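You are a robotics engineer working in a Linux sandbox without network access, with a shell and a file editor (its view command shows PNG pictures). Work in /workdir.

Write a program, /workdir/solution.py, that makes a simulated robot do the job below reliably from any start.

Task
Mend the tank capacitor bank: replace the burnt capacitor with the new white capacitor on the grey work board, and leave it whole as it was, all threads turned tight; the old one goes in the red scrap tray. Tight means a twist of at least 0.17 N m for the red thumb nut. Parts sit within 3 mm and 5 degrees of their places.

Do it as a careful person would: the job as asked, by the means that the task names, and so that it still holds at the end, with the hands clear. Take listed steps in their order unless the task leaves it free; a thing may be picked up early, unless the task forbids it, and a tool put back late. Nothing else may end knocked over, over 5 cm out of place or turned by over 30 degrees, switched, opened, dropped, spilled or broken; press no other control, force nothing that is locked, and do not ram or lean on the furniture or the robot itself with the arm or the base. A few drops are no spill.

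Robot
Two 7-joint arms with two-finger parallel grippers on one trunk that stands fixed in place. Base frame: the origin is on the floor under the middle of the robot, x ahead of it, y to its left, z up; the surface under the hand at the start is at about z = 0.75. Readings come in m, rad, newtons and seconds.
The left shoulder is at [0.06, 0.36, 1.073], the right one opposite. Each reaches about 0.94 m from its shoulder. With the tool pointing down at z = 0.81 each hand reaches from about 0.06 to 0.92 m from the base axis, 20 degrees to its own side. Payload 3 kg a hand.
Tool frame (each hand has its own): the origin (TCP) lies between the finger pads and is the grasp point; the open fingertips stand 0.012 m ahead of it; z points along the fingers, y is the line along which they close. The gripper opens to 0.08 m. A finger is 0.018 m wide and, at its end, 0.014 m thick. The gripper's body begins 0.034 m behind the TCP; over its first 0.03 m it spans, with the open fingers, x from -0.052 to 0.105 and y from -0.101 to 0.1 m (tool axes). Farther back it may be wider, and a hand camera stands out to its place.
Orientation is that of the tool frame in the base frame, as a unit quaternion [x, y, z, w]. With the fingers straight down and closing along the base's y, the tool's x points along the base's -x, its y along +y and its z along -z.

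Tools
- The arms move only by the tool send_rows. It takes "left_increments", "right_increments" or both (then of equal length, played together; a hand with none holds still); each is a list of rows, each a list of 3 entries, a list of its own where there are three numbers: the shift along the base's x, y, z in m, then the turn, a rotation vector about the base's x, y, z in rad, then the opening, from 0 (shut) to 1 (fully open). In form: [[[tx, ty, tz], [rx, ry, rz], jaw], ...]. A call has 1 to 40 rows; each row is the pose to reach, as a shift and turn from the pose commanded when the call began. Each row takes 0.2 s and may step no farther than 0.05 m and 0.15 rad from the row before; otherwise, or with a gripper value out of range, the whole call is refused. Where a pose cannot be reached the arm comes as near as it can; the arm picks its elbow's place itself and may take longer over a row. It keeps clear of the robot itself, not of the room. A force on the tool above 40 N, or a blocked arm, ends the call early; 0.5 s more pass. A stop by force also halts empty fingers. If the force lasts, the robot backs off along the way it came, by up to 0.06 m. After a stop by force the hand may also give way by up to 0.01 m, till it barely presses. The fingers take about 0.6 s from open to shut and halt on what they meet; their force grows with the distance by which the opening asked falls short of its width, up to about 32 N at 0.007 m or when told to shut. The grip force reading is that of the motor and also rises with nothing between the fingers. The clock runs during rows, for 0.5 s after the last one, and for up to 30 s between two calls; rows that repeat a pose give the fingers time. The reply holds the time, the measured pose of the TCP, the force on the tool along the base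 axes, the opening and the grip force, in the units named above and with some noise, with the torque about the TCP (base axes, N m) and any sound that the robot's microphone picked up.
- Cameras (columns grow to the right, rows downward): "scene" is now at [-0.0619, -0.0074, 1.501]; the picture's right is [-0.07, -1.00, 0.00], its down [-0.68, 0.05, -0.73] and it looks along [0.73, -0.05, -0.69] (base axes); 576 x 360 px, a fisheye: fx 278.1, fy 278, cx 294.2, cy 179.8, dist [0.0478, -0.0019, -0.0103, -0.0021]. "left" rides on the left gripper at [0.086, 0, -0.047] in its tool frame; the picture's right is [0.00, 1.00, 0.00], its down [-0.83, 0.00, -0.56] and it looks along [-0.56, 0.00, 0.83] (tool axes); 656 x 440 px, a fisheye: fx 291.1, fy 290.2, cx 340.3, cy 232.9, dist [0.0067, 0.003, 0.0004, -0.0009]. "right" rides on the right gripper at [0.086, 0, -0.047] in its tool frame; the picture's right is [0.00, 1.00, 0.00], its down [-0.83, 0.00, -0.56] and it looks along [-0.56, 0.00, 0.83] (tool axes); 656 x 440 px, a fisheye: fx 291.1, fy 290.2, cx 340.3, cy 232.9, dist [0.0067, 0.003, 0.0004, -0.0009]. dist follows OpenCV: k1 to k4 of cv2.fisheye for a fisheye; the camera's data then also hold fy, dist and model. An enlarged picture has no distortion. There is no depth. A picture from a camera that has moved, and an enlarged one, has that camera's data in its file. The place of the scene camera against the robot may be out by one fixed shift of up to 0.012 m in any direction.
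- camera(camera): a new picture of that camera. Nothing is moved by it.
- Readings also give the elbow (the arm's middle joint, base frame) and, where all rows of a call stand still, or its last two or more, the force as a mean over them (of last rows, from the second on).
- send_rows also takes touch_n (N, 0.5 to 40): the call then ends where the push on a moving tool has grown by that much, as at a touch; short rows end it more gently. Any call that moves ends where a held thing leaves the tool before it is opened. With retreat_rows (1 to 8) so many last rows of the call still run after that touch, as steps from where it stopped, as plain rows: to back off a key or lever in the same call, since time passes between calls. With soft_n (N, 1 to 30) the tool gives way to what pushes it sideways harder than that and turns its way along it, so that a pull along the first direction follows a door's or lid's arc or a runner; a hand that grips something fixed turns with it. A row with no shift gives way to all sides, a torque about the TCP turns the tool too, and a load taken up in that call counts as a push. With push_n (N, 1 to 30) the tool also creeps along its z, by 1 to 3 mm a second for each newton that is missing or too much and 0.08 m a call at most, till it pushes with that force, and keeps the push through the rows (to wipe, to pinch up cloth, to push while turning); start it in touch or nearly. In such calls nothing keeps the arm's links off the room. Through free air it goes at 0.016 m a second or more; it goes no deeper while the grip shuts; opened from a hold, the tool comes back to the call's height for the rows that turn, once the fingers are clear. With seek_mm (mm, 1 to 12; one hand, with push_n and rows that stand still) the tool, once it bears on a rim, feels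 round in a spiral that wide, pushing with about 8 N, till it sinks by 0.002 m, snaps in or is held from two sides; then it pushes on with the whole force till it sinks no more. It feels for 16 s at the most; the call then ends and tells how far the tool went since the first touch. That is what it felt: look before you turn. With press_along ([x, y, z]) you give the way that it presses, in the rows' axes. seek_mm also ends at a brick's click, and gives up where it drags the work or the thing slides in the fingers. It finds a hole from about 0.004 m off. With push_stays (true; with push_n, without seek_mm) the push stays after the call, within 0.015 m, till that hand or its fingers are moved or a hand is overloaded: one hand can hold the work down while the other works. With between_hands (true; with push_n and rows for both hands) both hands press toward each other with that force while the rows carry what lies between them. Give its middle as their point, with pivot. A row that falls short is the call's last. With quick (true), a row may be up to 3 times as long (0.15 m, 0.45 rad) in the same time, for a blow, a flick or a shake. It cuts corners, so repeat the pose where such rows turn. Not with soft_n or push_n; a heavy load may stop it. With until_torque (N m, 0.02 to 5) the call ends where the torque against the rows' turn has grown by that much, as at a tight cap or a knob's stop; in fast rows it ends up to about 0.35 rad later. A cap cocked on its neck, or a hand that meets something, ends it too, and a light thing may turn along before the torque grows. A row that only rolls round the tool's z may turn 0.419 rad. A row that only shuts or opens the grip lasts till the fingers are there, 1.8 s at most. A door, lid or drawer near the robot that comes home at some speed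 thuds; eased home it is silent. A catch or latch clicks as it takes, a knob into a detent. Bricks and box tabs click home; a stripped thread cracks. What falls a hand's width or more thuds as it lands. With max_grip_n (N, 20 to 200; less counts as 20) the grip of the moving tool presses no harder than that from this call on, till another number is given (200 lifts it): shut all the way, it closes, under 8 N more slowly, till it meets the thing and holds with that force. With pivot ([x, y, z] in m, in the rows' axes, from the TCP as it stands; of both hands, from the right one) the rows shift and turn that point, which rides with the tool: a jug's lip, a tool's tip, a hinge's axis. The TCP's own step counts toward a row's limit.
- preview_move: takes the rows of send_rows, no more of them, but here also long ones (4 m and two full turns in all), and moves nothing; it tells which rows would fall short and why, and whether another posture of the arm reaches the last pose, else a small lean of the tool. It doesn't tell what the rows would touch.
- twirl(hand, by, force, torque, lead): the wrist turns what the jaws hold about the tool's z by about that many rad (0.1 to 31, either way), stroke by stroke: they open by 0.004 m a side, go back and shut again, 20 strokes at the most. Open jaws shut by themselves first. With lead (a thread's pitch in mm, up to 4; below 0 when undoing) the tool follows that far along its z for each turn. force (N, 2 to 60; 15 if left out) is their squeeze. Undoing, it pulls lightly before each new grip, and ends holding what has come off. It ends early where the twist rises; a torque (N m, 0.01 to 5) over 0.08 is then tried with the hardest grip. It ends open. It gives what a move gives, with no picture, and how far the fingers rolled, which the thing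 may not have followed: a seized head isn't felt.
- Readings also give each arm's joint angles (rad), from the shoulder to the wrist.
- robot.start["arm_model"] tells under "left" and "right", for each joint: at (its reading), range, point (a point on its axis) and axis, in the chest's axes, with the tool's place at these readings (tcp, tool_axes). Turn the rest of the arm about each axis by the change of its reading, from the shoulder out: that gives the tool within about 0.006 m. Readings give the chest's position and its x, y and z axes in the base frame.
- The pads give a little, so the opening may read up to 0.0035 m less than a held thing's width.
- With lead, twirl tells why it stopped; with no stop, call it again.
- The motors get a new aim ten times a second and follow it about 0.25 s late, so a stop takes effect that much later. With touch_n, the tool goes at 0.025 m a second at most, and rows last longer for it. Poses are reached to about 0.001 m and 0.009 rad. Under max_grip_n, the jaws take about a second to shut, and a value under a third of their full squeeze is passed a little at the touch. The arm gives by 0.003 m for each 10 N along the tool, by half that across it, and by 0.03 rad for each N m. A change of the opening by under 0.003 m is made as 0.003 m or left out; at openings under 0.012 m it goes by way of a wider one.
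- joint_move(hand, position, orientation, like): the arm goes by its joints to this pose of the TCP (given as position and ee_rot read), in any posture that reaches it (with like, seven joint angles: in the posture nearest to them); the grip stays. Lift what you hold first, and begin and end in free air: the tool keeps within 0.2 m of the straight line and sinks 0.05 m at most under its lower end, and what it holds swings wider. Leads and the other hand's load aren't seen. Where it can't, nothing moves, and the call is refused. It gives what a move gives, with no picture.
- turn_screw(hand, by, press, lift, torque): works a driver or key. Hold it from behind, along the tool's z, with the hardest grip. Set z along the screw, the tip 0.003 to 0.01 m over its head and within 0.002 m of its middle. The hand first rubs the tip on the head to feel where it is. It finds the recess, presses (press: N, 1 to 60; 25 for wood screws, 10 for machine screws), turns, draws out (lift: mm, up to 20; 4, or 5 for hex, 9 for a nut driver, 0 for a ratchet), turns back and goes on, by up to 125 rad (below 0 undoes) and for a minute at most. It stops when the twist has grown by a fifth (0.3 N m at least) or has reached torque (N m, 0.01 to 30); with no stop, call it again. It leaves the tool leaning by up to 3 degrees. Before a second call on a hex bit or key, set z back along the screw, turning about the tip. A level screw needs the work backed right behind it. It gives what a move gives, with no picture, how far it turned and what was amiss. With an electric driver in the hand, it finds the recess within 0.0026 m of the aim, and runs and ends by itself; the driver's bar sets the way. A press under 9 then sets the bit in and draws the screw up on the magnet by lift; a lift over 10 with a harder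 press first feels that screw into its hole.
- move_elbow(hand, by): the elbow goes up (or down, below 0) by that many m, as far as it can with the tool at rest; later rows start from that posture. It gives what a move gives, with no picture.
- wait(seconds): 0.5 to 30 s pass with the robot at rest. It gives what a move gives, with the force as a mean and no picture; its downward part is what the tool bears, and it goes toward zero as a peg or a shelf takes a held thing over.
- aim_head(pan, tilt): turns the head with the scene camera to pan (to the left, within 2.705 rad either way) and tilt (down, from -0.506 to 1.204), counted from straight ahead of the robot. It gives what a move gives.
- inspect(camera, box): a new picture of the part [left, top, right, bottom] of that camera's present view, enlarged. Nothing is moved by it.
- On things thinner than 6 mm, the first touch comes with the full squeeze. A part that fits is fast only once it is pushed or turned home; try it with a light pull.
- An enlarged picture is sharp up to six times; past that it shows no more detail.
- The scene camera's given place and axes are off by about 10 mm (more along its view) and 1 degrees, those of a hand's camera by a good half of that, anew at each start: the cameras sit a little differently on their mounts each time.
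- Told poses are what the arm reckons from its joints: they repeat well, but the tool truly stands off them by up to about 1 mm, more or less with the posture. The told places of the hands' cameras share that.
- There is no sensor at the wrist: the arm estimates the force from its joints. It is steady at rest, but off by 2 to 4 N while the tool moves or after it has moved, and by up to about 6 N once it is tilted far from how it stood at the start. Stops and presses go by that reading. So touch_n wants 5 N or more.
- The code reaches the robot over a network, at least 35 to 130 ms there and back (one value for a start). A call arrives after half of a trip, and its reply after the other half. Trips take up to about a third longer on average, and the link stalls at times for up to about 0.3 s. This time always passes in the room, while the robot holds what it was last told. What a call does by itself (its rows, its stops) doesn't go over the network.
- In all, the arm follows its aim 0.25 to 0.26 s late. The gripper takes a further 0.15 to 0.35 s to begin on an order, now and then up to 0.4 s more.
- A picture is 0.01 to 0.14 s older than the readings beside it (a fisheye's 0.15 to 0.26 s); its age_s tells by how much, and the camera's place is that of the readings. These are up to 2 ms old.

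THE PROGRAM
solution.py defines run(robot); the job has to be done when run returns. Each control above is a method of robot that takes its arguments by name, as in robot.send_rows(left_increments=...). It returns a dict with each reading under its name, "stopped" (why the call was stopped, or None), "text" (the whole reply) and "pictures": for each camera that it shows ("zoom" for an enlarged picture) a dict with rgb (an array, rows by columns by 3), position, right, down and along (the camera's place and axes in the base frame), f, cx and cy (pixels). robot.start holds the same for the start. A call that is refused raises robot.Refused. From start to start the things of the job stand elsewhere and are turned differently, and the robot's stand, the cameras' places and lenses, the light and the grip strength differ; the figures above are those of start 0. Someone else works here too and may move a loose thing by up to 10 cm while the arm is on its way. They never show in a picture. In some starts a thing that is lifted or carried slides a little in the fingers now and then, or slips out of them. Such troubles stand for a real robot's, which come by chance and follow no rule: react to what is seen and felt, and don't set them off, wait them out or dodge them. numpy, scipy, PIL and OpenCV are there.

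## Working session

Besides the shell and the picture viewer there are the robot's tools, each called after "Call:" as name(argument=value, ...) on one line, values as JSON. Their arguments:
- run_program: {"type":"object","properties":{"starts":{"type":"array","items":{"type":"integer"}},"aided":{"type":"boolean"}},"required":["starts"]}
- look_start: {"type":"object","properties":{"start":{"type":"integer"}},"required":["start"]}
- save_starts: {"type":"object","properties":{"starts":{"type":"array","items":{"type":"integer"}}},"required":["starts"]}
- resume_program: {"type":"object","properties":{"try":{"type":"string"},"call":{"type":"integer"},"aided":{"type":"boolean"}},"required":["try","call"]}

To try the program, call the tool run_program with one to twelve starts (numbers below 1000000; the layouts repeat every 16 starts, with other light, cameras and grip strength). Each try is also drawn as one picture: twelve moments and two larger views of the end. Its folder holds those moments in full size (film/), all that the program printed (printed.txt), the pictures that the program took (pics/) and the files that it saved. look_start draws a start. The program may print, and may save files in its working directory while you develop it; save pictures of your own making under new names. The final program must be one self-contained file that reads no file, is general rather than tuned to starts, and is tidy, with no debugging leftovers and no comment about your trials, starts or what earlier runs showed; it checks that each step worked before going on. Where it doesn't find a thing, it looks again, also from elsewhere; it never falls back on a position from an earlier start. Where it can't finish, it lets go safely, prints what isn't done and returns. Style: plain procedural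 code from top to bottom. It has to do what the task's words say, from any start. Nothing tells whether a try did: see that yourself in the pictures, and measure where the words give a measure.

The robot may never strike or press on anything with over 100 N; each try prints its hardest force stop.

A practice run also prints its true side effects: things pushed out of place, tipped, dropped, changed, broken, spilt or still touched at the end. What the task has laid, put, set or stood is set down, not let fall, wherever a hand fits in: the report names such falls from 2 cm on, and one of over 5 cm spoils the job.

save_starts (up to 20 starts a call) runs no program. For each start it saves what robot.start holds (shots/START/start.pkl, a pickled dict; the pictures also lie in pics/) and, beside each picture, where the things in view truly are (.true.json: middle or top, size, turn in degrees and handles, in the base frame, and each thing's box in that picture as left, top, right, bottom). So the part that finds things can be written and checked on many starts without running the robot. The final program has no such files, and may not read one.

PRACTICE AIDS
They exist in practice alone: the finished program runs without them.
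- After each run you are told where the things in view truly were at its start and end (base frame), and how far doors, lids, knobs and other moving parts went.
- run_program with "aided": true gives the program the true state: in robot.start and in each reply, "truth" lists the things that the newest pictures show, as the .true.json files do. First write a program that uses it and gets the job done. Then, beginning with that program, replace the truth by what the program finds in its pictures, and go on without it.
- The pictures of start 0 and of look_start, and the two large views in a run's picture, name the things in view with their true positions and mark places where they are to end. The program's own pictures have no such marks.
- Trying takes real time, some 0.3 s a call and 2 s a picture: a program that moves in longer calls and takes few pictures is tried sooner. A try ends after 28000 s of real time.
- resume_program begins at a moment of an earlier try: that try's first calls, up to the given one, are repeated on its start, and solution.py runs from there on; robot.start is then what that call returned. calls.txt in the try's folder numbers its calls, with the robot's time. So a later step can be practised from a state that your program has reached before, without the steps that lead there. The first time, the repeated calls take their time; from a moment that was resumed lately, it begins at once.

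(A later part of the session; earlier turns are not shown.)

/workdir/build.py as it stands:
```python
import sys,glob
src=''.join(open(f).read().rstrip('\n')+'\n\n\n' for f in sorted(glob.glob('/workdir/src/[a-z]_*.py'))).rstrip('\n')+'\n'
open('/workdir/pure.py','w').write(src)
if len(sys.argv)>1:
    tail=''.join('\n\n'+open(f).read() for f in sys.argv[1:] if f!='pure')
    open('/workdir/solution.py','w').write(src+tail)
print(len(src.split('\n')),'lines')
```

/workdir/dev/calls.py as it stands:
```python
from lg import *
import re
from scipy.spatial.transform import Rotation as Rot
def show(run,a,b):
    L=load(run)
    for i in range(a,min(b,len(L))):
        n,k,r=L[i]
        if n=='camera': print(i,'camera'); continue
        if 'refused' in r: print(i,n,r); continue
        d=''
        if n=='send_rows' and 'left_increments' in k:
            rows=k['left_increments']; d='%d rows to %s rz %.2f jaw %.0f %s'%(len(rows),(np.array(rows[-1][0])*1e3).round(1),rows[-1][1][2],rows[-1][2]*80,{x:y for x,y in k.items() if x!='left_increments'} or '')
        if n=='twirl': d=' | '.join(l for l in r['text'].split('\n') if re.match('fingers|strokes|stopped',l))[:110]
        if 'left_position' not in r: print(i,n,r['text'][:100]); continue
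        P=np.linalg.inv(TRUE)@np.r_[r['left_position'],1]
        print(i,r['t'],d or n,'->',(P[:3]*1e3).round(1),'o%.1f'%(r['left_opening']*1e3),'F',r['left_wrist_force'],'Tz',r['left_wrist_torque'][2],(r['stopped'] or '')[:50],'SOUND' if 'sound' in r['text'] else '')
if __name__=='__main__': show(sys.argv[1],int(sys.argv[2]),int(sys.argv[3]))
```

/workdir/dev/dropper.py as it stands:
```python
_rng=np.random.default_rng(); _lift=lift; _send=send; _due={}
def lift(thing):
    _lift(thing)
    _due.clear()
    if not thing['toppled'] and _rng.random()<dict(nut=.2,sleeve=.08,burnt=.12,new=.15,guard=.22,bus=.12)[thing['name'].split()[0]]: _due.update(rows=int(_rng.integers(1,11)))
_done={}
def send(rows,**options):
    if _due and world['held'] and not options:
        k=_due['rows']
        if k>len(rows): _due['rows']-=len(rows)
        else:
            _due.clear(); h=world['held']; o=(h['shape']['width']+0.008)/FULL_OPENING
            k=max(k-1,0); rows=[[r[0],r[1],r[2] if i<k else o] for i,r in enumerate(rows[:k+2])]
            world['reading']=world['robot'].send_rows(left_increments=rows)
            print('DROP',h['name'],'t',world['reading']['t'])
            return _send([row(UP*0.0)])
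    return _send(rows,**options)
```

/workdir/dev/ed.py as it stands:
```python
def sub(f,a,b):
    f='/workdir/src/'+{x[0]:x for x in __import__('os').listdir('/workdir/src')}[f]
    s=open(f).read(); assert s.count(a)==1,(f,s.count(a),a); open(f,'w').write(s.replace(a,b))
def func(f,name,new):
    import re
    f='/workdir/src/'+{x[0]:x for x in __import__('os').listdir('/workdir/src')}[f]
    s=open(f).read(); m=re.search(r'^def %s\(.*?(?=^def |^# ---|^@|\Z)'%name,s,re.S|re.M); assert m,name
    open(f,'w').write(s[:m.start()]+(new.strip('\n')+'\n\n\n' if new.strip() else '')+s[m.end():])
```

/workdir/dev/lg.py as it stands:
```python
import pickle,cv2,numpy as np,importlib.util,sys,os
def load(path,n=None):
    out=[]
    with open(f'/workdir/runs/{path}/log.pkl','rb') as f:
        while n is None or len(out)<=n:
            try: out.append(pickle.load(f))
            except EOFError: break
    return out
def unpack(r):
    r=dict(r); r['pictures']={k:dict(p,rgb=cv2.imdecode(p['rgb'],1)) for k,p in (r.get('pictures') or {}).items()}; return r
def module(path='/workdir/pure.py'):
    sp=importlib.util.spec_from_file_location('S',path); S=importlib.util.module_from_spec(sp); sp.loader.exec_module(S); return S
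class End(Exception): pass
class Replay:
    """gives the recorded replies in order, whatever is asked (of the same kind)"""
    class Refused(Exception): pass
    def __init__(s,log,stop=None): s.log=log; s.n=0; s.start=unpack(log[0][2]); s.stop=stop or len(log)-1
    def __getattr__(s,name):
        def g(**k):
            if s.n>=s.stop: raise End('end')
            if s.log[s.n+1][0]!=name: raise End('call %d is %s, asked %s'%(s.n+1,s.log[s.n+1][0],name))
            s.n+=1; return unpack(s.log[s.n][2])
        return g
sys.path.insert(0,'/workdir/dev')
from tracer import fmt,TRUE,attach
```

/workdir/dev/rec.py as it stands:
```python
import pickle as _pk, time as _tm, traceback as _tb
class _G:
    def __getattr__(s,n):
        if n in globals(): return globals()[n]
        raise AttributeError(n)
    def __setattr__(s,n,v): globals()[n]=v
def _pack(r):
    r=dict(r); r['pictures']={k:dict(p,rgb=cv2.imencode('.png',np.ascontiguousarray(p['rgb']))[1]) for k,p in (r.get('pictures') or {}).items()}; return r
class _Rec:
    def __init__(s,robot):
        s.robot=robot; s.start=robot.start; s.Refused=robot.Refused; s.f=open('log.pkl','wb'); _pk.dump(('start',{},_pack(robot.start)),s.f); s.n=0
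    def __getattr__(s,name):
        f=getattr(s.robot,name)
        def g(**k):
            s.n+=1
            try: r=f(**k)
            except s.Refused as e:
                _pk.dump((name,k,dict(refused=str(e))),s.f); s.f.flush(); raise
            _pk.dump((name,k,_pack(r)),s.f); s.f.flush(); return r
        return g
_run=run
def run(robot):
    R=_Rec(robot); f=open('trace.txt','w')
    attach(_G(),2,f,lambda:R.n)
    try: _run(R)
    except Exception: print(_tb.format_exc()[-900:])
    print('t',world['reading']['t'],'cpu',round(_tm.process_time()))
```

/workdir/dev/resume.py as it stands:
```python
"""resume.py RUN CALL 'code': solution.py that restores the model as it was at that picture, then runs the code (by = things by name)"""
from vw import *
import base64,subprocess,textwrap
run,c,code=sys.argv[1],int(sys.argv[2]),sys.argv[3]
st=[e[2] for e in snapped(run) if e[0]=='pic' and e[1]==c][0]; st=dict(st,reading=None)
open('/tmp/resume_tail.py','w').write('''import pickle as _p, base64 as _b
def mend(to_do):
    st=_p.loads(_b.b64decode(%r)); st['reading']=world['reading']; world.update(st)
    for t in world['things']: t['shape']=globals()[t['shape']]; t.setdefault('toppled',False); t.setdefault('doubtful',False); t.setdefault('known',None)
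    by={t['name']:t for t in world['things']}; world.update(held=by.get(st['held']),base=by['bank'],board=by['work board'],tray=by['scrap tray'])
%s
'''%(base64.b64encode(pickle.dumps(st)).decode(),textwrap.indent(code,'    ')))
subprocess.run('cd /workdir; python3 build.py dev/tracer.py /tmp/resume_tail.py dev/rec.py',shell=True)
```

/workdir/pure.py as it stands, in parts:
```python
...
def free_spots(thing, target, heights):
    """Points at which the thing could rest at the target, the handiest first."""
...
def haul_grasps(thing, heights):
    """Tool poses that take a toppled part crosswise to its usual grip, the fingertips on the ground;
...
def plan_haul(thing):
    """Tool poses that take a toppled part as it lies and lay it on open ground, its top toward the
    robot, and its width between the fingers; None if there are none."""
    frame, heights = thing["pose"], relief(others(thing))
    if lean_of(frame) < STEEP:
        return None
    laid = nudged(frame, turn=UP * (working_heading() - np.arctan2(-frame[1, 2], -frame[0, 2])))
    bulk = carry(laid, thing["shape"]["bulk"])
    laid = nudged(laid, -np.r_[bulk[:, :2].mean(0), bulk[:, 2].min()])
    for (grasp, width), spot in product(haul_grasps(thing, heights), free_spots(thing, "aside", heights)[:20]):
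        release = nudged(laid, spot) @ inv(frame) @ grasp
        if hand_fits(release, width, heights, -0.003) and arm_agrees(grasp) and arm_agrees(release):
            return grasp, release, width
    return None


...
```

```bash
cd /workdir; cat > /tmp/e.py <<'EOF'
exec(open('/workdir/dev/ed.py').read())
sub('d','''    for (grasp, width), spot in product(haul_grasps(thing, heights), free_spots(thing, "aside", heights)[:20]):
''','''    spots = free_spots(thing, "aside", heights)[:20]
    for (grasp, width), spot in product(haul_grasps(thing, heights), spots):
''')
EOF
python3 /tmp/e.py; python3 build.py pure; awk 'length>110' pure.py; grep -n '"span"' pure.py; cd dev; python3 calls.py 046_start0 140 200; grep -n "DROP\|Looking\|Stopped" ../runs/046_start0/printed.txt | head
```

```text
1655 lines
641:        if reading["left_opening"] < held["span"] - 0.0045:
1249:    set_fingers(max(thing["shape"]["width"], thing.pop("span", 0)) + FINGER_ROOM)
140 311.2 1 rows to [0. 0. 0.] rz 0.00 jaw 32  -> [-145.2  119.5   14.8] o31.5 F [-1.5, -0.1, -1.5] Tz 0.16  
141 312.4 3 rows to [ 0.  0. 30.] rz 0.00 jaw 32  -> [-145.   120.6   44.6] o31.5 F [-1.5, -0.4, -2.6] Tz 0.27  
142 camera
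143 316.1 14 rows to [174.2   4.2  61.4] rz -1.04 jaw 38  -> [-19.    0.2 106.6] o37.6 F [-2.0, 0.5, -1.2] Tz 0.25  
144 camera
145 317.6 3 rows to [  1.   -0.3 -20.6] rz -0.00 jaw 38  -> [-18.5  -0.8  85.6] o37.6 F [-1.7, 0.6, -1.7] Tz 0.14  
146 320.2 10 rows to [  0.    0.  -29.6] rz 0.00 jaw 38 {'touch_n': 7} -> [-18.5  -0.4  55.7] o37.6 F [-0.7, 0.3, -1.7] Tz 0.19  
147 321.4 1 rows to [0. 0. 0.] rz 0.00 jaw 0  -> [-18.4  -0.3  55.7] o25.1 F [-0.7, 0.3, -1.6] Tz 0.19  
148 322.8 4 rows to [ 0.   0.  11.1] rz 0.00 jaw 0 {'touch_n': 15} -> [-18.5  -0.7  67.3] o25.1 F [-0.3, -0.2, -2.9] Tz 0.17  
149 327.2 19 rows to [-111.2 -156.9   -5.6] rz 1.05 jaw 0  -> [-208.   -33.4   61.5] o25.1 F [-0.2, 0.1, -2.2] Tz 0.2  
150 camera
151 328.7 3 rows to [0.4 2.7 0.4] rz 0.01 jaw 0  -> [-206.2  -31.5   62. ] o25.1 F [0.0, -0.3, -2.5] Tz 0.19  
152 331.1 9 rows to [  0.    0.  -24.1] rz -0.00 jaw 0 {'touch_n': 7} -> [-205.8  -32.3   45.6] o25.1 F [-0.5, 0.6, -1.6] Tz 0.11 stopped in row 9 (left hand): the force on the too 
153 332.4 1 rows to [0. 0. 0.] rz 0.00 jaw 38  -> [-205.2  -31.8   45.6] o38.0 F [-0.7, 0.5, -1.7] Tz 0.11  
154 333.5 3 rows to [ 0.  0. 30.] rz 0.00 jaw 38  -> [-205.9  -31.4   75.6] o38.0 F [-0.2, -0.5, -2.2] Tz -0.01  
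155 camera
156 336.8 12 rows to [ 56.8 201.3  16.4] rz -0.00 jaw 38  -> [-23.5  70.5  91.6] o38.0 F [-1.3, 1.0, -0.5] Tz 0.01  
157 camera
158 338.2 3 rows to [ -0.5   0.4 -19.6] rz -0.00 jaw 38  -> [-23.8  71.4  72.1] o38.0 F [-0.9, 0.2, -1.8] Tz 0.13  
159 341.0 11 rows to [  0.    0.  -30.1] rz -0.00 jaw 38 {'touch_n': 7} -> [-23.8  71.3  42.3] o38.0 F [-0.5, 0.6, -0.6] Tz 0.24  
160 342.2 1 rows to [0. 0. 0.] rz 0.00 jaw 0  -> [-23.9  71.3  42.5] o24.7 F [-0.5, 0.5, -0.6] Tz 0.23  
161 343.2 2 rows to [0. 0. 5.] rz -0.00 jaw 0 {'touch_n': 15} -> [-23.5  71.3  47.2] o24.7 F [-0.7, 0.8, -2.8] Tz 0.13  
162 344.8 2 rows to [ 0.   0.  37.7] rz -0.00 jaw 34  -> [-23.5  70.9  85.1] o33.8 F [-1.1, 0.7, -2.8] Tz 0.17  
163 345.9 1 rows to [0. 0. 0.] rz 0.00 jaw 0  -> [-23.5  70.9  85.1] o0.0 F [-1.1, 0.6, -2.8] Tz 0.18  
164 347.1 1 rows to [0. 0. 0.] rz 0.00 jaw 38  -> [-23.5  70.9  85.1] o38.0 F [-1.1, 0.7, -2.8] Tz 0.17  
165 348.3 3 rows to [ 0.  0. 30.] rz 0.00 jaw 38  -> [-23.7  71.6 115.5] o38.0 F [-0.3, -0.5, -1.0] Tz 0.07  
166 350.4 wait -> [-23.7  71.6 115.2] o38.0 F [-0.2, -0.5, -1.1] Tz 0.05  
167 351.8 4 rows to [ 0.7 -0.5 48.5] rz 0.01 jaw 38  -> [-23.2  70.3 163.1] o38.0 F [-2.0, -0.7, -3.0] Tz 0.06  
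168 camera
169 355.8 4 rows to [ 48.6  30.1 -39.1] rz -0.00 jaw 38  -> [ 32.   57.8 123.8] o38.0 F [-0.8, 0.8, -1.2] Tz 0.06  
170 camera
171 359.8 15 rows to [ 0.8 -0.1  0.2] rz -1.57 jaw 38  -> [ 32.7  56.9 124.3] o38.0 F [-1.3, 0.3, -2.5] Tz 0.0  
172 camera
173 375.9 1 rows to [0. 0. 0.] rz 0.00 jaw 38  -> [ 32.7  56.9 124.4] o38.0 F [-1.3, 0.2, -2.3] Tz 0.0  
174 377.1 3 rows to [ 0.  0. 30.] rz 0.00 jaw 38  -> [ 32.7  57.  154.5] o38.0 F [-1.1, 0.2, -2.6] Tz 0.15  
175 379.2 wait -> [ 32.7  57.  154.3] o38.0 F [-1.1, 0.2, -2.6] Tz 0.15  
176 382.8 15 rows to [-39.9 -24.7   9.5] rz 1.57 jaw 38  -> [-13.2  67.5 164.2] o38.0 F [-1.0, 1.6, -1.4] Tz 0.21  
177 camera
178 386.7 4 rows to [ 39.2  25.7 -40.2] rz 0.00 jaw 38  -> [ 33.4  58.2 124. ] o38.0 F [-1.5, 1.2, -1.6] Tz 0.11  
179 camera
180 390.4 15 rows to [-0.3 -0.7 -0. ] rz -1.57 jaw 38  -> [ 32.5  57.7 123.4] o38.0 F [-1.1, 0.7, -3.0] Tz 0.19  
181 camera
182 404.4 1 rows to [0. 0. 0.] rz 0.00 jaw 38  -> [ 32.5  57.7 123.5] o38.0 F [-1.1, 0.7, -3.2] Tz 0.17  
183 405.6 3 rows to [ 0.  0. 30.] rz 0.00 jaw 38  -> [ 32.4  57.8 153.6] o38.0 F [0.2, 1.6, -1.7] Tz 0.08  
184 407.7 wait -> [ 32.4  57.8 153.5] o38.0 F [0.4, 1.8, -1.9] Tz 0.09  
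185 411.3 15 rows to [-39.1 -25.2  10.4] rz 1.56 jaw 38  -> [-13.2  67.7 164.2] o38.0 F [-0.4, 0.6, -1.7] Tz 0.03  
186 camera
187 414.9 4 rows to [ 39.5  25.4 -40.2] rz 0.00 jaw 38  -> [ 33.   57.5 124.1] o38.0 F [0.0, 0.6, -2.1] Tz 0.1  
188 camera
189 418.6 15 rows to [-0.4 -0.1 -0.1] rz -1.57 jaw 38  -> [ 32.6  57.6 124.3] o38.0 F [-1.5, 0.2, -2.7] Tz 0.1  
190 camera
191 438.6 1 rows to [0. 0. 0.] rz 0.00 jaw 38  -> [ 32.6  57.6 124.3] o38.0 F [-1.4, 0.3, -2.7] Tz 0.11  
192 439.8 3 rows to [ 0.  0. 30.] rz 0.00 jaw 38  -> [ 32.2  58.3 154.2] o38.0 F [0.7, 0.5, -2.1] Tz 0.14  
193 441.9 wait -> [ 32.2  58.2 154. ] o38.0 F [0.6, 0.4, -2.2] Tz 0.13  
194 445.5 15 rows to [-38.9 -25.1   9.8] rz 1.57 jaw 38  -> [-12.8  67.7 163.6] o38.0 F [0.9, 1.6, -2.0] Tz 0.17  
195 camera
196 449.4 4 rows to [ 38.8  25.3 -39.6] rz -0.00 jaw 38  -> [ 32.8  58.4 124. ] o38.0 F [-0.9, -0.6, -1.8] Tz 0.12  
197 camera
198 453.2 15 rows to [-0.  -0.4 -0. ] rz -1.57 jaw 38  -> [ 32.   58.  124.3] o38.0 F [0.2, 0.9, -1.5] Tz 0.13  
199 camera
1:DROP nut 1 t 97.2
2:Looking for the nut 1 again: it slipped out of the fingers.
3:DROP new capacitor t 344.8
4:Looking for the new capacitor again: it slipped out of the fingers.
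5:Looking for the new capacitor again: there was no room for the fingers round it.
6:Looking for the new capacitor again: there was no room for the fingers round it.
7:Looking for the new capacitor again: there was no room for the fingers round it.
8:Looking for the new capacitor again: there was no room for the fingers round it.
9:Looking for the new capacitor again: there was no room for the fingers round it.
10:Looking for the new capacitor again: there was no room for the fingers round it.
```

```bash
cd /workdir/dev; cat t110.py; time python3 t110.py 1 60
```

```text
from vw import *
import time
S=module(); rng=np.random.default_rng(int(sys.argv[1])); S.arm_agrees=lambda f:True
by,pic,x=at(S,'022_start65',72); g=by['guard']; g['place']='loose'; g['toppled']=True
B=S.world['board']['pose']; H=S.relief(S.others(g)); bulk=S.GUARD['bulk']
def settle(x,y,yaw,sign):
    # lowest centre of mass over lean and pitch
    best=None
    for lean in np.arange(2.0,2.8,0.02):
        for pitch in np.arange(-0.08,0.081,0.01):
            f=B@S.pose((x,y,0))@S.pose(turn=(0,0,yaw))@S.pose(turn=(0,pitch,0))@S.pose(turn=(sign*lean,0,0))
            f=S.nudged(f,-S.UP*S.clearance(S.carry(f,bulk),H)); z=S.carry(f,(0,0,0.004))[2]
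            if best is None or z<best[0]: best=(z,f)
    return best[1]
def dr(p): return 'NONE' if p is None else 'drag to y=%.3f %s'%(S.carry(S.inv(B),g['pose'][:3,3]+p[1])[1],fmt(p[0]))
for k in range(int(sys.argv[2])):
    x,y,yaw,sign=rng.normal(0,0.025),rng.uniform(0.07,0.18),rng.normal(0,0.45),rng.choice([-1,1])
    f=settle(x,y,yaw,sign); g['pose']=f
    if S.carry(f,(0,0,0.004))[2]>B[2,3]+0.016: continue
    t=time.time(); r='grasp' if S.plan_grasp(g,'parked') is not None else 'blocker' if S.blocker_of(g) else 'haul' if S.plan_haul(g) is not None else dr(S.plan_drag(g))
    print('%.3f %.3f yaw %.0f sign %d lean %.0f'%(x,y,np.degrees(yaw),sign,np.degrees(S.lean_of(f))),r,'%.0fs'%(time.time()-t),flush=True)
0.009 0.175 yaw 9 sign 1 lean 126 grasp 0s
0.023 0.117 yaw -14 sign 1 lean 142 haul 0s
0.015 0.130 yaw 8 sign 1 lean 126 drag to y=0.160 <14.4 121.5 35.6 y90.2 l0.0> 1s
0.014 0.106 yaw -4 sign 1 lean 115 grasp 0s
-0.012 0.120 yaw 1 sign -1 lean 126 grasp 0s
-0.020 0.099 yaw 0 sign -1 lean 154 drag to y=0.129 <-21.1 84.4 27.7 y90.2 l4.3> 1s
-0.007 0.123 yaw 26 sign 1 lean 159 haul 0s
-0.047 0.130 yaw -11 sign 1 lean 126 drag to y=0.160 <-50.5 120.5 35.6 y90.2 l0.0> 0s
0.005 0.177 yaw -3 sign -1 lean 126 grasp 0s
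-0.028 0.155 yaw 53 sign -1 lean 159 haul 0s
0.016 0.074 yaw -13 sign 1 lean 126 NONE 1s
0.004 0.141 yaw -32 sign -1 lean 152 haul 0s
-0.017 0.099 yaw -24 sign 1 lean 126 haul 1s
0.002 0.153 yaw -13 sign 1 lean 126 haul 1s
0.015 0.145 yaw 8 sign 1 lean 126 haul 1s
0.018 0.091 yaw 23 sign -1 lean 126 grasp 0s
-0.027 0.165 yaw -1 sign -1 lean 126 grasp 0s
-0.025 0.162 yaw 5 sign -1 lean 126 grasp 0s
0.006 0.159 yaw -43 sign -1 lean 135 haul 1s
0.006 0.123 yaw -8 sign 1 lean 126 drag to y=0.153 <3.6 114.1 35.6 y90.2 l0.0> 0s
-0.009 0.161 yaw -3 sign -1 lean 126 grasp 0s
0.019 0.155 yaw -42 sign 1 lean 144 haul 0s
-0.030 0.077 yaw 18 sign -1 lean 126 grasp 0s
-0.000 0.105 yaw 12 sign -1 lean 157 drag to y=0.135 <4.0 91.6 25.1 y-59.8 l4.3> 0s
0.022 0.114 yaw -2 sign 1 lean 138 drag to y=0.144 <20.0 102.1 35.9 y90.2 l0.0> 0s
0.001 0.150 yaw 9 sign -1 lean 126 grasp 0s
0.022 0.140 yaw 17 sign -1 lean 126 grasp 0s
0.030 0.130 yaw -23 sign 1 lean 135 haul 0s
0.004 0.154 yaw 22 sign 1 lean 126 haul 1s
0.000 0.116 yaw 12 sign -1 lean 157 haul 0s
-0.026 0.135 yaw 39 sign 1 lean 159 haul 0s
-0.062 0.119 yaw 66 sign 1 lean 159 haul 0s
-0.025 0.092 yaw 15 sign -1 lean 139 NONE 2s
-0.013 0.133 yaw 14 sign -1 lean 125 grasp 0s
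-0.010 0.157 yaw -5 sign 1 lean 126 grasp 0s
-0.008 0.146 yaw 0 sign 1 lean 126 haul 1s
-0.028 0.124 yaw 38 sign -1 lean 159 haul 0s
-0.001 0.156 yaw -11 sign -1 lean 126 grasp 0s
-0.006 0.128 yaw 7 sign -1 lean 126 grasp 0s
0.021 0.102 yaw -27 sign 1 lean 157 haul 0s
-0.023 0.113 yaw 42 sign -1 lean 127 grasp 0s
0.004 0.177 yaw -0 sign 1 lean 126 grasp 0s
0.022 0.127 yaw -16 sign -1 lean 133 haul 1s
0.005 0.110 yaw -3 sign 1 lean 115 grasp 0s
0.003 0.125 yaw 4 sign -1 lean 126 grasp 0s
-0.042 0.177 yaw -15 sign 1 lean 126 grasp 0s
0.016 0.093 yaw 13 sign 1 lean 126 drag to y=0.114 <16.9 84.3 41.6 y90.2 l0.0> 1s
-0.028 0.159 yaw 2 sign 1 lean 126 grasp 0s
-0.039 0.154 yaw -12 sign -1 lean 126 grasp 0s
0.024 0.122 yaw 1 sign -1 lean 126 grasp 0s
-0.040 0.132 yaw 4 sign 1 lean 126 drag to y=0.162 <-41.1 122.7 35.6 y90.2 l0.0> 1s
-0.027 0.165 yaw 52 sign 1 lean 159 haul 0s
-0.027 0.102 yaw -17 sign 1 lean 126 drag to y=0.132 <-30.9 92.9 41.6 y90.2 l0.0> 1s
-0.032 0.176 yaw -25 sign -1 lean 126 grasp 0s
real	0m24.005s
user	0m22.760s
sys	0m0.871s
```

```bash
cd /workdir/dev; python3 resume.py 046_start0 172 'g=by["new capacitor"]; g["pose"]=world["board"]["pose"]@pose((0.01,0.063,0.013)); g["place"]="held"
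find(g)
transfer(g,g["seat"])'; tail -5 ../solution.py | cut -c1-200
```

```text
1655 lines
    R=_Rec(robot); f=open('trace.txt','w')
    attach(_G(),2,f,lambda:R.n)
    try: _run(R)
    except Exception: print(_tb.format_exc()[-900:])
    print('t',world['reading']['t'],'cpu',round(_tm.process_time()))
```

Call:
resume_program(try="046_start0", call=172, aided=true)

```text
start 0: the program ran to its end; ended at 512 s after 67 calls; force stops 0; side effects: none; picture: runs/047_start0/film.png
truly, at the start (base frame, m): white capacitor middle [0.802, 0.095, 0.796], turned -135.0 degrees; white capacitor middle [0.776, 0.069, 0.796], turned -135.0 degrees; white capacitor middle [0.697, 0.091, 0.782], turned -169.0 degrees; white capacitor middle [0.725, 0.018, 0.796], turned -135.0 degrees; copper bus bar middle [0.764, 0.057, 0.824], turned -135.0 degrees; blue spacer sleeve middle [0.823, 0.116, 0.828], turned -135.0 degrees; blue spacer sleeve middle [0.704, -0.003, 0.828], turned -135.0 degrees; yellow guard middle [0.764, 0.057, 0.846], turned -135.0 degrees; red thumb nut middle [0.823, 0.116, 0.847], turned -135.0 degrees; red thumb nut middle [0.704, -0.003, 0.847], turned -135.0 degrees; burnt capacitor middle [0.751, 0.044, 0.796], turned -135.0 degrees; red scrap tray top [0.641, -0.112, 0.76], turned -99.0 degrees; red scrap tray middle [0.641, -0.112, 0.77], turned -99.0 degrees; tank bank leaflet middle [0.827, -0.184, 0.883], turned -135.0 degrees
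truly, at the end (base frame, m): white capacitor middle [0.803, 0.094, 0.796], turned -136.0 degrees; white capacitor middle [0.777, 0.068, 0.796], turned -136.0 degrees; white capacitor middle [0.751, 0.043, 0.796], turned -162.0 degrees; white capacitor middle [0.726, 0.018, 0.796], turned -136.0 degrees; copper bus bar middle [0.577, 0.038, 0.758], turned -136.0 degrees; blue spacer sleeve middle [0.702, 0.163, 0.759], turned -136.0 degrees; blue spacer sleeve middle [0.655, 0.119, 0.759], turned -137.0 degrees; yellow guard middle [0.652, 0.167, 0.759], turned -135.0 degrees; red thumb nut middle [0.774, 0.18, 0.762], turned 99.0 degrees; red thumb nut middle [0.637, 0.045, 0.762], turned 33.0 degrees; burnt capacitor middle [0.641, -0.111, 0.786], turned -76.0 degrees; red scrap tray top [0.641, -0.112, 0.76], turned -99.0 degrees; capacitor bank base middle [0.764, 0.056, 0.806], turned -135.0 degrees; grey work board middle [0.764, 0.056, 0.758], turned -135.0 degrees; tank bank leaflet middle [0.827, -0.184, 0.883], turned -135.0 degrees; red scrap tray middle [0.641, -0.112, 0.77], turned -99.0 degrees
Looking for the new capacitor again: there was no room for the fingers round it.
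The bank is mended.
t 511.7 cpu 50
```

```bash
cd /workdir/dev; python3 calls.py 047_start0 0 70 | cut -c1-170; python3 resume.py 022_start65 72 'g=by["guard"]; g["pose"]=world["board"]["pose"]@pose((0,0.13,0.05)); g["place"]="held"; world["opening"]=0.062
find(g)
transfer(g,"parked")
transfer(g,g["seat"])'
```

```text
0 359.8 start -> [ 33.1  57.  124.3] o38.0 F [-1.3, 0.2, -2.4] Tz 0.0  
1 363.5 15 rows to [-21.7 -12.2  39.7] rz 1.57 jaw 38  -> [  8.7  64.  164.1] o38.0 F [-1.3, 0.1, -1.5] Tz 0.14  
2 camera
3 366.9 4 rows to [-17.9 -12.4 -40.1] rz 0.00 jaw 38  -> [-12.2  67.2 124.2] o38.0 F [0.4, 1.0, -1.2] Tz 0.03  
4 camera
5 370.7 15 rows to [-0.8  0.1 -0.2] rz -1.57 jaw 38  -> [-13.4  68.  124. ] o38.0 F [0.4, 1.0, -1.9] Tz 0.11  
6 camera
7 393.1 16 rows to [ 22.8  14.9 -54.6] rz 1.34 jaw 65  -> [13.2 62.5 69.4] o65.0 F [-2.0, 0.8, -2.2] Tz 0.21  
8 398.1 22 rows to [  0.    0.  -63.7] rz -0.00 jaw 65 {'touch_n': 7} -> [14.2 62.4 13.5] o65.0 F [-1.7, 1.2, -0.3] Tz 0.1 stopped in row 22 (left hand): the force on the
9 399.8 1 rows to [0. 0. 0.] rz 0.00 jaw 0  -> [13.8 62.2 13.6] o52.4 F [-1.6, 1.0, -0.9] Tz 0.12  
10 400.8 2 rows to [0. 0. 5.] rz 0.00 jaw 0 {'touch_n': 15} -> [13.6 62.3 17.9] o52.4 F [-0.5, 0.1, -2.7] Tz 0.14  
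11 405.4 20 rows to [-2.705e+02 -1.347e+02 -2.000e-01] rz 1.79 jaw 0  -> [-272.9  158.9   17.6] o52.4 F [-0.1, 2.5, -1.4] Tz 0.06  
12 407.2 6 rows to [  0.    0.  -17.9] rz 0.00 jaw 0 {'touch_n': 7} -> [-272.9  158.5    7.6] o52.4 F [0.4, 1.3, -2.2] Tz 0.1 stopped in row 6 (left hand): the force on t
13 408.5 1 rows to [0. 0. 0.] rz 0.00 jaw 64  -> [-272.9  158.6    7.5] o64.6 F [0.3, 1.4, -2.0] Tz 0.09  
14 409.7 3 rows to [ 0.  0. 30.] rz 0.00 jaw 64  -> [-273.2  158.2   37.4] o64.6 F [-0.1, 0.7, -2.0] Tz 0.05  
15 410.9 1 rows to [0. 0. 0.] rz 0.00 jaw 38  -> [-273.2  158.2   37.4] o37.6 F [-0.1, 0.8, -1.9] Tz 0.06  
16 412.1 3 rows to [ 0.  0. 30.] rz 0.00 jaw 38  -> [-273.1  158.3   67.5] o37.6 F [-0.3, 0.6, -2.3] Tz 0.19  
17 414.2 wait -> [-273.1  158.3   67.5] o37.6 F [-0.3, 0.6, -2.3] Tz 0.19  
18 418.0 16 rows to [ 18.9 -19.   96.5] rz -1.56 jaw 38  -> [-273.2  132.   164.2] o37.6 F [-0.3, -0.8, -2.3] Tz 0.13  
19 camera
20 421.0 4 rows to [  1.1   1.1 -40.2] rz -0.00 jaw 38  -> [-271.3  132.2  124.2] o37.6 F [0.3, 0.2, -1.3] Tz 0.14  
21 camera
22 424.8 15 rows to [-0.1 -0.3 -0.2] rz -1.57 jaw 38  -> [-271.8  131.5  123.3] o37.6 F [0.6, -0.9, -1.6] Tz 0.1  
23 camera
24 preview_move every row is in reach
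25 preview_move every row is in reach
26 443.5 19 rows to [-26.6  27.2 -49.3] rz 1.53 jaw 38  -> [-271.3  169.8   74.6] o37.6 F [-0.7, 1.3, -2.0] Tz 0.1  
27 camera
28 preview_move every row is in reach
29 preview_move every row is in reach
30 445.2 3 rows to [  0.1  -0.2 -32.5] rz -0.00 jaw 38  -> [-270.9  169.2   42.4] o37.6 F [-0.6, 1.8, -2.9] Tz 0.19  
31 448.0 11 rows to [  0.    0.  -30.3] rz -0.00 jaw 38 {'touch_n': 7} -> [-271.   169.1   12. ] o37.6 F [-1.4, -0.3, -1.4] Tz 0.25  
32 449.0 1 rows to [0. 0. 0.] rz 0.00 jaw 0  -> [-271.1  169.6   11.2] o24.7 F [-2.1, -0.1, -1.8] Tz 0.27  
33 450.0 2 rows to [0. 0. 5.] rz -0.00 jaw 0 {'touch_n': 15} -> [-271.   169.4   16. ] o24.7 F [-2.2, 1.1, -3.8] Tz 0.24  
34 preview_move every row is in reach
35 455.2 22 rows to [ 20.4 -27.3  31.8] rz -0.61 jaw 0  -> [-275.9  135.8   48.1] o24.7 F [1.0, -0.4, 1.3] Tz 0.32  
36 456.0 1 rows to [ 0.   0.  -0.8] rz 0.00 jaw 0  -> [-276.1  135.6   47.1] o24.7 F [1.0, 0.2, 1.3] Tz 0.33  
37 camera
38 preview_move every row is in reach
39 457.6 3 rows to [ 0.1  1.  -0.5] rz -0.00 jaw 0  -> [-275.3  136.3   46.3] o24.7 F [0.5, 0.7, 0.8] Tz 0.3  
40 459.7 8 rows to [  0.    0.  -23.7] rz 0.00 jaw 0 {'touch_n': 7} -> [-275.4  136.7   31.1] o24.7 F [0.1, -0.8, 1.8] Tz 0.22 stopped in row 8 (left hand): the force on 
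41 460.7 1 rows to [0. 0. 0.] rz 0.00 jaw 38  -> [-275.5  136.8   31. ] o37.6 F [0.1, -1.1, 1.1] Tz 0.23  
42 461.9 3 rows to [ 0.  0. 30.] rz 0.00 jaw 38  -> [-275.6  136.5   61.1] o37.6 F [0.4, -0.3, -0.4] Tz 0.17  
43 camera
44 466.1 17 rows to [-1.000e-01  3.600e+00  1.029e+02] rz 0.71 jaw 38  -> [-273.1  138.7  163.8] o37.6 F [0.9, -0.2, -2.5] Tz 0.3  
45 camera
46 469.0 4 rows to [ -1.2   0.7 -39.8] rz 0.00 jaw 38  -> [-273.4  140.3  124.3] o37.6 F [-1.4, 0.3, -1.3] Tz 0.14  
47 camera
48 472.8 15 rows to [ 0.1 -0.2 -0.3] rz -1.57 jaw 38  -> [-273.4  139.7  123.4] o37.6 F [-1.1, 0.7, -2.4] Tz 0.2  
49 camera
50 486.0 15 rows to [ -0.1   0.  -37.4] rz 1.57 jaw 38  -> [-273.6  140.4   86.5] o37.6 F [-0.8, 0.8, -1.9] Tz 0.19  
51 camera
52 487.5 3 rows to [  0.5  -0.4 -20.5] rz 0.00 jaw 38  -> [-273.2  139.2   66.1] o37.6 F [-0.7, -0.2, -2.3] Tz 0.19  
53 490.3 11 rows to [  0.    0.  -30.1] rz -0.00 jaw 38 {'touch_n': 7} -> [-273.9  139.4   35.8] o37.6 F [-1.3, 1.4, -1.4] Tz 0.18  
54 491.4 1 rows to [0. 0. 0.] rz 0.00 jaw 0  -> [-274.   139.4   36. ] o24.7 F [-1.5, 1.5, -1.2] Tz 0.18  
55 492.4 2 rows to [0. 0. 5.] rz -0.00 jaw 0 {'touch_n': 15} -> [-273.5  139.7   41.1] o24.7 F [-2.0, 1.4, -2.4] Tz 0.05  
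56 496.6 18 rows to [279.5  80.6  36.9] rz -1.04 jaw 0  -> [-18.9  -1.8  77.5] o24.7 F [-0.9, -0.1, -2.0] Tz 0.08  
57 camera
58 498.2 3 rows to [ -1.    0.7 -11.8] rz -0.00 jaw 0  -> [-19.2  -0.1  65.5] o24.7 F [-0.1, 0.1, -2.7] Tz 0.1  
59 499.2 2 rows to [ 0.4 -0.3  0.2] rz -0.00 jaw 0  -> [-19.2  -0.1  65.5] o24.7 F [-0.3, 0.4, -2.4] Tz 0.1  
60 500.2 2 rows to [ 0.4 -0.3  0.2] rz 0.01 jaw 0  -> [-18.7  -0.6  66.1] o24.7 F [-0.4, -0.6, -2.7] Tz 0.03  
61 502.1 7 rows to [  0.    0.  -18.4] rz 0.00 jaw 0 {'touch_n': 7} -> [-18.2  -1.1  55.8] o24.7 F [-1.2, 0.8, -0.3] Tz 0.05 stopped in row 6 (left hand): the force on th
62 503.2 1 rows to [0. 0. 0.] rz 0.00 jaw 38  -> [-18.3  -1.1  55.7] o37.6 F [-1.1, 0.5, -0.8] Tz 0.06  
63 504.4 3 rows to [ 0.  0. 30.] rz 0.00 jaw 38  -> [-19.   -0.6  86. ] o37.6 F [-0.8, 1.4, -2.5] Tz 0.12  
64 camera
65 505.9 1 rows to [0. 0. 0.] rz 0.00 jaw 50  -> [-18.9  -0.6  85.8] o49.8 F [-0.8, 1.4, -2.6] Tz 0.11  
66 510.5 20 rows to [ 0.   0.  58.2] rz 0.00 jaw 50 {'touch_n': 20} -> [-18.9  -1.2 143.8] o49.8 F [-0.7, -0.2, -2.5] Tz 0.14  
67 511.7 3 rows to [  0.    0.  100.2] rz 0.00 jaw 50  -> [-18.7  -0.5 244.5] o49.8 F [-0.5, -0.3, -2.5] Tz 0.19  
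1655 lines
```

Call:
resume_program(try="022_start65", call=81, aided=true)

```text
start 65: the program ran to its end; ended at 404 s after 247 calls; force stops 0; side effects: none; picture: runs/048_start65/film.png
truly, at the start (base frame, m): white capacitor middle [0.802, 0.095, 0.796], turned -135.0 degrees; white capacitor middle [0.776, 0.069, 0.796], turned -135.0 degrees; white capacitor middle [0.83, 0.013, 0.782], turned -85.0 degrees; white capacitor middle [0.725, 0.019, 0.796], turned -135.0 degrees; copper bus bar middle [0.764, 0.057, 0.824], turned -135.0 degrees; blue spacer sleeve middle [0.823, 0.116, 0.828], turned -135.0 degrees; blue spacer sleeve middle [0.704, -0.003, 0.828], turned -135.0 degrees; yellow guard middle [0.764, 0.057, 0.846], turned -135.0 degrees; red thumb nut middle [0.823, 0.116, 0.847], turned -135.0 degrees; red thumb nut middle [0.704, -0.003, 0.847], turned -135.0 degrees; burnt capacitor middle [0.751, 0.044, 0.796], turned -135.0 degrees; red scrap tray top [0.559, -0.099, 0.76], turned -135.0 degrees; red scrap tray middle [0.559, -0.099, 0.77], turned -135.0 degrees; tank bank leaflet middle [0.83, -0.187, 0.883], turned -136.0 degrees; capacitor bank base middle [0.764, 0.057, 0.806], turned -135.0 degrees; grey work board middle [0.764, 0.057, 0.758], turned -135.0 degrees
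truly, at the end (base frame, m): white capacitor middle [0.802, 0.095, 0.796], turned -135.0 degrees; white capacitor middle [0.777, 0.069, 0.796], turned -135.0 degrees; white capacitor middle [0.831, 0.012, 0.782], turned -85.0 degrees; white capacitor middle [0.726, 0.018, 0.796], turned -135.0 degrees; copper bus bar middle [0.764, 0.056, 0.824], turned -135.0 degrees; blue spacer sleeve middle [0.823, 0.116, 0.828], turned -135.0 degrees; blue spacer sleeve middle [0.705, -0.003, 0.828], turned -135.0 degrees; yellow guard middle [0.764, 0.056, 0.846], turned -135.0 degrees; red thumb nut middle [0.774, 0.181, 0.762], turned 98.0 degrees; red thumb nut middle [0.635, 0.048, 0.762], turned 116.0 degrees; burnt capacitor middle [0.752, 0.044, 0.796], turned -135.0 degrees; red scrap tray top [0.56, -0.1, 0.76], turned -135.0 degrees; capacitor bank base middle [0.764, 0.056, 0.806], turned -135.0 degrees; grey work board middle [0.764, 0.056, 0.758], turned -135.0 degrees; tank bank leaflet middle [0.83, -0.187, 0.883], turned -136.0 degrees; red scrap tray middle [0.56, -0.1, 0.77], turned -135.0 degrees
Looking for the guard again: there was no room for the fingers round it.
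The bank is mended.
t 403.6 cpu 73
```

```bash
cd /workdir; cp -r src /tmp/src_049; cd dev; python3 calls.py 048_start65 0 250 | grep -v preview_move | cut -c1-150 | head -50; python3 calls.py 048_start65 0 250 | grep -c preview_move; cd ..; python3 build.py dev/tracer.py dev/dropper.py dev/rec.py
```

```text
0 202.4 start -> [ -0.6  63.8 159.7] o62.4 F [1.6, -0.9, 0.5] Tz 0.04  
1 203.8 4 rows to [-48.1  46.9   4.1] rz -0.00 jaw 62  -> [ -1.5 130.9 163.4] o62.4 F [1.7, -0.3, -0.3] Tz 0.07  
2 camera
3 207.9 4 rows to [-10.8 -23.7 -39.6] rz -0.00 jaw 62  -> [-25.9 121.3 123.9] o62.4 F [1.4, -0.7, 0.4] Tz 0.05  
4 camera
5 211.6 15 rows to [-0.3  0.3 -0.1] rz -1.57 jaw 62  -> [-25.7 121.7 123.9] o62.4 F [1.8, 0.5, 0.7] Tz 0.17  
6 camera
7 234.6 13 rows to [ -7.2  14.7 -87.6] rz 1.16 jaw 42  -> [-20.5 137.   35.8] o42.4 F [1.7, 1.0, 0.7] Tz 0.02  
8 237.8 13 rows to [  0.    0.  -37.5] rz -0.00 jaw 42 {'touch_n': 7} -> [-21.1 137.5   6.2] o42.4 F [0.3, 0.0, 1.7] Tz 0.17 stopped in row 13 (left h
9 238.9 1 rows to [0. 0. 0.] rz 0.00 jaw 0  -> [-21.3 137.5   6.2] o29.1 F [0.3, -0.6, 0.8] Tz 0.22  
10 239.9 2 rows to [0.  0.  5.2] rz 0.00 jaw 0 {'touch_n': 15} -> [-20.2 137.1  11.3] o29.1 F [1.1, 0.4, -2.2] Tz -0.06  
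11 244.9 22 rows to [-123.  -122.1    4.5] rz 1.98 jaw 0  -> [-194.2  137.9   15.7] o29.1 F [2.2, 0.0, 0.2] Tz 0.1  
12 246.7 7 rows to [  0.    0.  -18.4] rz 0.00 jaw 0 {'touch_n': 7} -> [-193.6  137.3    6. ] o29.1 F [1.8, 1.1, 1.6] Tz 0.21 stopped in row 6 (left h
13 248.1 1 rows to [0. 0. 0.] rz 0.00 jaw 62  -> [-194.2  143.5    6.9] o59.5 F [-13.2, 11.2, 7.0] Tz 0.1  
14 249.3 3 rows to [ 0.  0. 35.] rz 0.00 jaw 62  -> [-193.6  137.7   41.6] o62.1 F [-0.1, 0.5, -0.3] Tz -0.09  
15 250.5 3 rows to [-4.5  3.7  0.3] rz 0.00 jaw 62  -> [-194.4  143.8   41.7] o62.1 F [0.8, 0.3, 0.4] Tz 0.01  
16 251.3 1 rows to [0. 0. 0.] rz 0.00 jaw 62  -> [-194.5  143.8   41.6] o62.1 F [0.8, 0.3, 0.3] Tz 0.01  
17 252.4 3 rows to [ 0.  0. 30.] rz 0.00 jaw 62  -> [-194.2  144.1   71.1] o62.1 F [1.2, 0.5, 0.2] Tz 0.0  
18 254.5 wait -> [-194.2  144.    71.1] o62.1 F [1.1, 0.5, 0.2] Tz -0.01  
19 258.1 15 rows to [ 5.5 -4.8 92.7] rz -1.57 jaw 62  -> [-193.9  136.6  164.1] o62.1 F [1.0, 0.7, -1.1] Tz -0.08  
20 camera
21 262.2 4 rows to [  6.5  -7.8 -40.3] rz 0.00 jaw 62  -> [-194.9  126.6  123.2] o62.1 F [1.0, 0.5, 1.0] Tz 0.15  
22 camera
23 265.9 15 rows to [0.1 0.  0.6] rz -1.57 jaw 62  -> [-194.9  126.3  124.6] o62.1 F [1.5, -0.1, 0.0] Tz 0.05  
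24 camera
25 290.1 15 rows to [98.  39.7 -0.8] rz 1.57 jaw 62  -> [-97.4  85.2 123.3] o62.1 F [-0.2, 0.0, -0.1] Tz -0.07  
26 camera
27 293.8 15 rows to [-0.  -0.2  0.5] rz -1.57 jaw 62  -> [-97.6  85.  123.6] o62.1 F [0.1, 0.2, 0.0] Tz 0.08  
28 camera
57 302.5 18 rows to [-112.3  -25.3  -40.5] rz 1.54 jaw 62  -> [-194.   146.8   83.8] o62.1 F [0.8, -0.4, 0.2] Tz 0.14  
58 camera
87 305.9 3 rows to [ -8.1   6.8 -20. ] rz 0.00 jaw 62  -> [-195.7  157.    63.4] o62.1 F [1.2, -0.2, 0.7] Tz 0.1  
88 308.5 10 rows to [  0.    0.  -29.6] rz -0.00 jaw 62 {'touch_n': 7} -> [-195.7  156.5   33.8] o62.1 F [0.6, -0.5, 0.4] Tz 0.03  
89 310.0 5 rows to [  7.6  -6.5 -22.5] rz 0.00 jaw 62 {'touch_n': 8} -> [-194.7  147.4   11.2] o62.1 F [-0.4, 0.4, 1.6] Tz 0.19  
90 311.7 1 rows to [0. 0. 0.] rz 0.00 jaw 0  -> [-194.8  147.4   11.3] o49.1 F [-0.4, 0.5, 1.6] Tz 0.19  
91 312.7 2 rows to [0.  0.  5.4] rz -0.00 jaw 0 {'touch_n': 15} -> [-194.5  147.1   17. ] o49.1 F [0.5, -0.7, -0.4] Tz -0.02  
156 322.4 22 rows to [-15.6 -20.4  57.7] rz -1.63 jaw 0  -> [-220.3  143.3   75.2] o49.1 F [1.7, 0.4, -0.7] Tz 0.07  
157 327.1 20 rows to [-13.2 -17.2 -31.6] rz -1.39 jaw 0  -> [-241.8  140.9   43.1] o49.1 F [-0.8, -0.7, 0.7] Tz 0.02  
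158 camera
186 330.7 3 rows to [22.3 23.5 -1.5] rz 0.00 jaw 0  -> [-209.5  141.8   41.8] o49.1 F [-0.1, 0.0, -0.3] Tz 0.13  
187 camera
215 333.8 2 rows to [ 0.2 -0.1 -0.2] rz 0.01 jaw 0  -> [-209.   141.3   41.8] o49.1 F [-0.4, -0.6, -1.5] Tz 0.25  
216 335.9 9 rows to [  0.    0.  -24.2] rz 0.00 jaw 0 {'touch_n': 7} -> [-209.7  141.1   26.5] o49.1 F [-0.2, 1.0, 1.1] Tz 0.05 stopped in row 8 (left
217 337.1 1 rows to [0. 0. 0.] rz 0.00 jaw 62  -> [-209.4  141.3   26.5] o62.1 F [-0.1, 0.7, 0.6] Tz 0.03  
218 338.5 4 rows to [ 0.   0.  38.3] rz 0.00 jaw 62  -> [-209.9  141.4   64.7] o62.1 F [-0.7, -0.9, -1.4] Tz -0.03  
219 camera
220 343.6 22 rows to [-1.3  1.4 68.1] rz 2.07 jaw 62  -> [-209.7  142.8  133.2] o62.1 F [0.8, 1.1, 0.9] Tz -0.11  
221 346.6 12 rows to [-0.6  0.7 31. ] rz 0.97 jaw 62  -> [-209.   143.9  164.2] o62.1 F [0.7, 0.4, -1.0] Tz -0.19  
222 camera
223 350.6 4 rows to [  3.4  -5.1 -40.4] rz 0.00 jaw 62  -> [-210.2  138.2  123.5] o62.1 F [1.1, 0.4, 1.6] Tz 0.24  
174
1655 lines
```

```bash
cd /workdir; cat src/c_move.py; grep -n 'world\["opening"\]' src/*.py
```

```text
# ---------------------------------------------------------------- moving

def tool(hand="left"):
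    reading = world["reading"]
    return pose(reading[hand + "_position"], Rotation.from_quat(reading[hand + "_ee_rot"]).as_rotvec())


def hand_pose(position, heading, tilt=0.0, lean=0.0):
    """The tool looks down, its camera trailing the heading; a tilt lowers the camera's side."""
    result = pose(position)
    result[:3, :3] = Rotation.from_euler("ZYX", [heading, -tilt, lean]).as_matrix() @ FINGERS_DOWN
    return result


def middle_heading(frame):
    """The heading at which the wrist is in the middle of its range at this place."""
    x, y, _ = frame[:3, 3] - LEFT_SHOULDER
    return np.arctan2(y, x) - 0.85


def hand_angles(frame):
    heading, pitch, lean = Rotation.from_matrix(frame[:3, :3] @ FINGERS_DOWN).as_euler("ZYX")
    middle = middle_heading(frame)
    return np.array([middle + wrap(heading - middle), -pitch, lean])


def working_heading():
    """The heading with the camera in front of the board, facing it."""
    return yaw_of(world["board"]["pose"]) - np.pi / 2


def overreach(frame):
    """How much longer the arm would have to be for this pose."""
    to_wrist = frame[:3, 3] - 0.207 * frame[:3, 2] - LEFT_SHOULDER
    along = to_wrist @ frame[:3, 2]
    return np.hypot(along, norm(to_wrist - along * frame[:3, 2]) - 0.088) - ARM_LENGTH


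def reachable(frame):
    """Whether the wrist's roll and the arm's length allow this pose."""
    roll_room = WRIST_SWEEP / 2 - abs(hand_angles(frame)[0] - middle_heading(frame))
    return overreach(frame) < 0 and roll_room > 0.5 * (np.pi - lean_of(frame)) - 0.2


def drawn_in(poses):
    """The poses, each moved toward the shoulder as far as the arm's length demands."""
    return [nudged(p, unit((LEFT_SHOULDER - p[:3, 3]) * (1, 1, 0)) * 1.2 * max(overreach(p), 0))
            for p in poses]


def path(start, goal, step, turn_step=0.13):
    """Poses from start to goal along a straight line, the wrist staying within its range."""
    first, last = (np.r_[frame[:3, 3], hand_angles(frame)] for frame in (start, goal))
    count = int(max(norm((last - first)[:3]) / step, np.abs(last - first)[3:].sum() / turn_step)) + 1
    return [hand_pose(between[:3], *between[3:]) for between in np.linspace(first, last, count + 1)[1:]]


def row(shift=(0, 0, 0), turn=(0, 0, 0)):
    return [[float(x) for x in shift], [float(x) for x in turn], world["opening"] / FULL_OPENING]


def send(rows, **options):
    """Plays rows on the left arm and tells whether they ran to their end."""
    reading = world["reading"] = world["robot"].send_rows(left_increments=rows, **options)
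    held = world["held"]
    if held:
        held["pose"] = tool() @ held["grip"]
        if reading["left_opening"] < held["span"] - 0.0045:
            world["held"] = None
            raise Astray("it slipped out of the fingers")
    return not reading["stopped"]


def follow(poses, **options):
    """Moves through the poses and tells whether it got to the last."""
    start = tool()
    for first in range(0, len(poses), 22):
        part = poses[first:first + 22]
        if not send([row(p[:3, 3] - start[:3, 3], turn_between(start, p)) for p in part], **options):
            return False
        start = part[-1]
    return True


def feel_along(height, force=7):
    """Goes straight up or down to this height and tells whether a touch stopped it sooner."""
    return not follow(path(tool(), at_height(tool(), height), 0.003), touch_n=force)


def set_fingers(opening):
    world["opening"] = float(opening)
    send([row()])


def roll(opening, rise, angle):
    """Sets the fingers, then the height, then turns the downward hand anticlockwise from above."""
    world["opening"] = float(opening)
    count = int(abs(angle) / 0.4) + 1
    send([row()] + [row(UP * rise, UP * angle * k / count) for k in range(count + 1)])


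def hand_points(opening):
    return np.vstack([HAND_BODY, fingers(round(opening * 1000))["bulk"]])


def free_height(poses):
    """The lowest height of the tool at which the hand and its load touch nothing at these poses."""
    held = world["held"]
    points = hand_points(world["reading"]["left_opening"])
    if held:
        points = np.vstack([points, carry(held["grip"], held["shape"]["bulk"])])
    heights = relief(others(held))
    return max(frame[2, 3] - clearance(carry(frame, points), heights) for frame in poses)


def above(goal, gap, lowest=0.0):
    return at_height(goal, max(free_height([goal]) + gap, goal[2, 3] + gap, lowest))


def travel(goal):
    """Goes to a pose in free air, over everything on the way, and comes to rest there."""
    for _ in range(3):
        start = tool()
        level = free_height([start, goal] + drawn_in(path(start, goal, 0.01, 0.06))) + 0.013
        if distance(at_height(start, goal[2, 3]), goal) < 0.004 and norm(turn_between(start, goal)) < 0.04:
            level = 0.0
        corners = [at_height(end, max(level, end[2, 3])) for end in (start, goal)]
        poses = []
        for begin, end in zip([start] + corners, corners + [goal]):
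            if distance(begin, end) > 0.001 or norm(turn_between(begin, end)) > 0.01:
                poses += drawn_in(path(begin, end, 0.035) + [end])
        arrived = follow((poses or [goal]) + [goal])
        if arrived and distance(tool(), goal) < 0.003 and norm(turn_between(tool(), goal)) < 0.03:
            return
        if not arrived:
            feel_along(tool()[2, 3] + 0.03, force=15)
    raise Unfinished("the hand cannot get to where it is needed")


def go_over(spot, height, aside=0.0):
    """Brings the tool this high above the table and as nearly over the spot as the arm can."""
    offset = np.r_[spot[:2], world["table"]] - LEFT_SHOULDER
    for share in np.linspace(1, 0.6, 21):
        view = hand_pose(LEFT_SHOULDER + offset * (share, share, 1), working_heading() + aside)
        view = above(view, 0.02, world["table"] + height)
        if reachable(view):
            travel(view)
            return


def rest_right_arm():
    shift = RIGHT_HAND_REST - tool("right")[:3, 3]
    count = int(norm(shift) / 0.045) + 1
    world["reading"] = world["robot"].send_rows(
        right_increments=[[(shift * (k + 1) / count).tolist(), [0, 0, 0], 1.0] for k in range(count)])


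src/c_move.py:59:    return [[float(x) for x in shift], [float(x) for x in turn], world["opening"] / FULL_OPENING]
src/c_move.py:91:    world["opening"] = float(opening)
src/c_move.py:97:    world["opening"] = float(opening)
src/f_handle.py:53:    world["opening"] = thing["shape"]["width"] + FINGER_ROOM
src/f_handle.py:134:    world["opening"] = 0.0
src/f_handle.py:144:    world["opening"] = width + FINGER_ROOM
src/f_handle.py:232:    world["opening"] = NUT["width"] + FINGER_ROOM
src/f_handle.py:255:        world["opening"] = NUT["width"] + FINGER_ROOM
src/f_handle.py:282:    world["opening"] = NUT["width"] + FINGER_ROOM
src/g_run.py:57:    world["opening"] = NUT["width"] / 2
```

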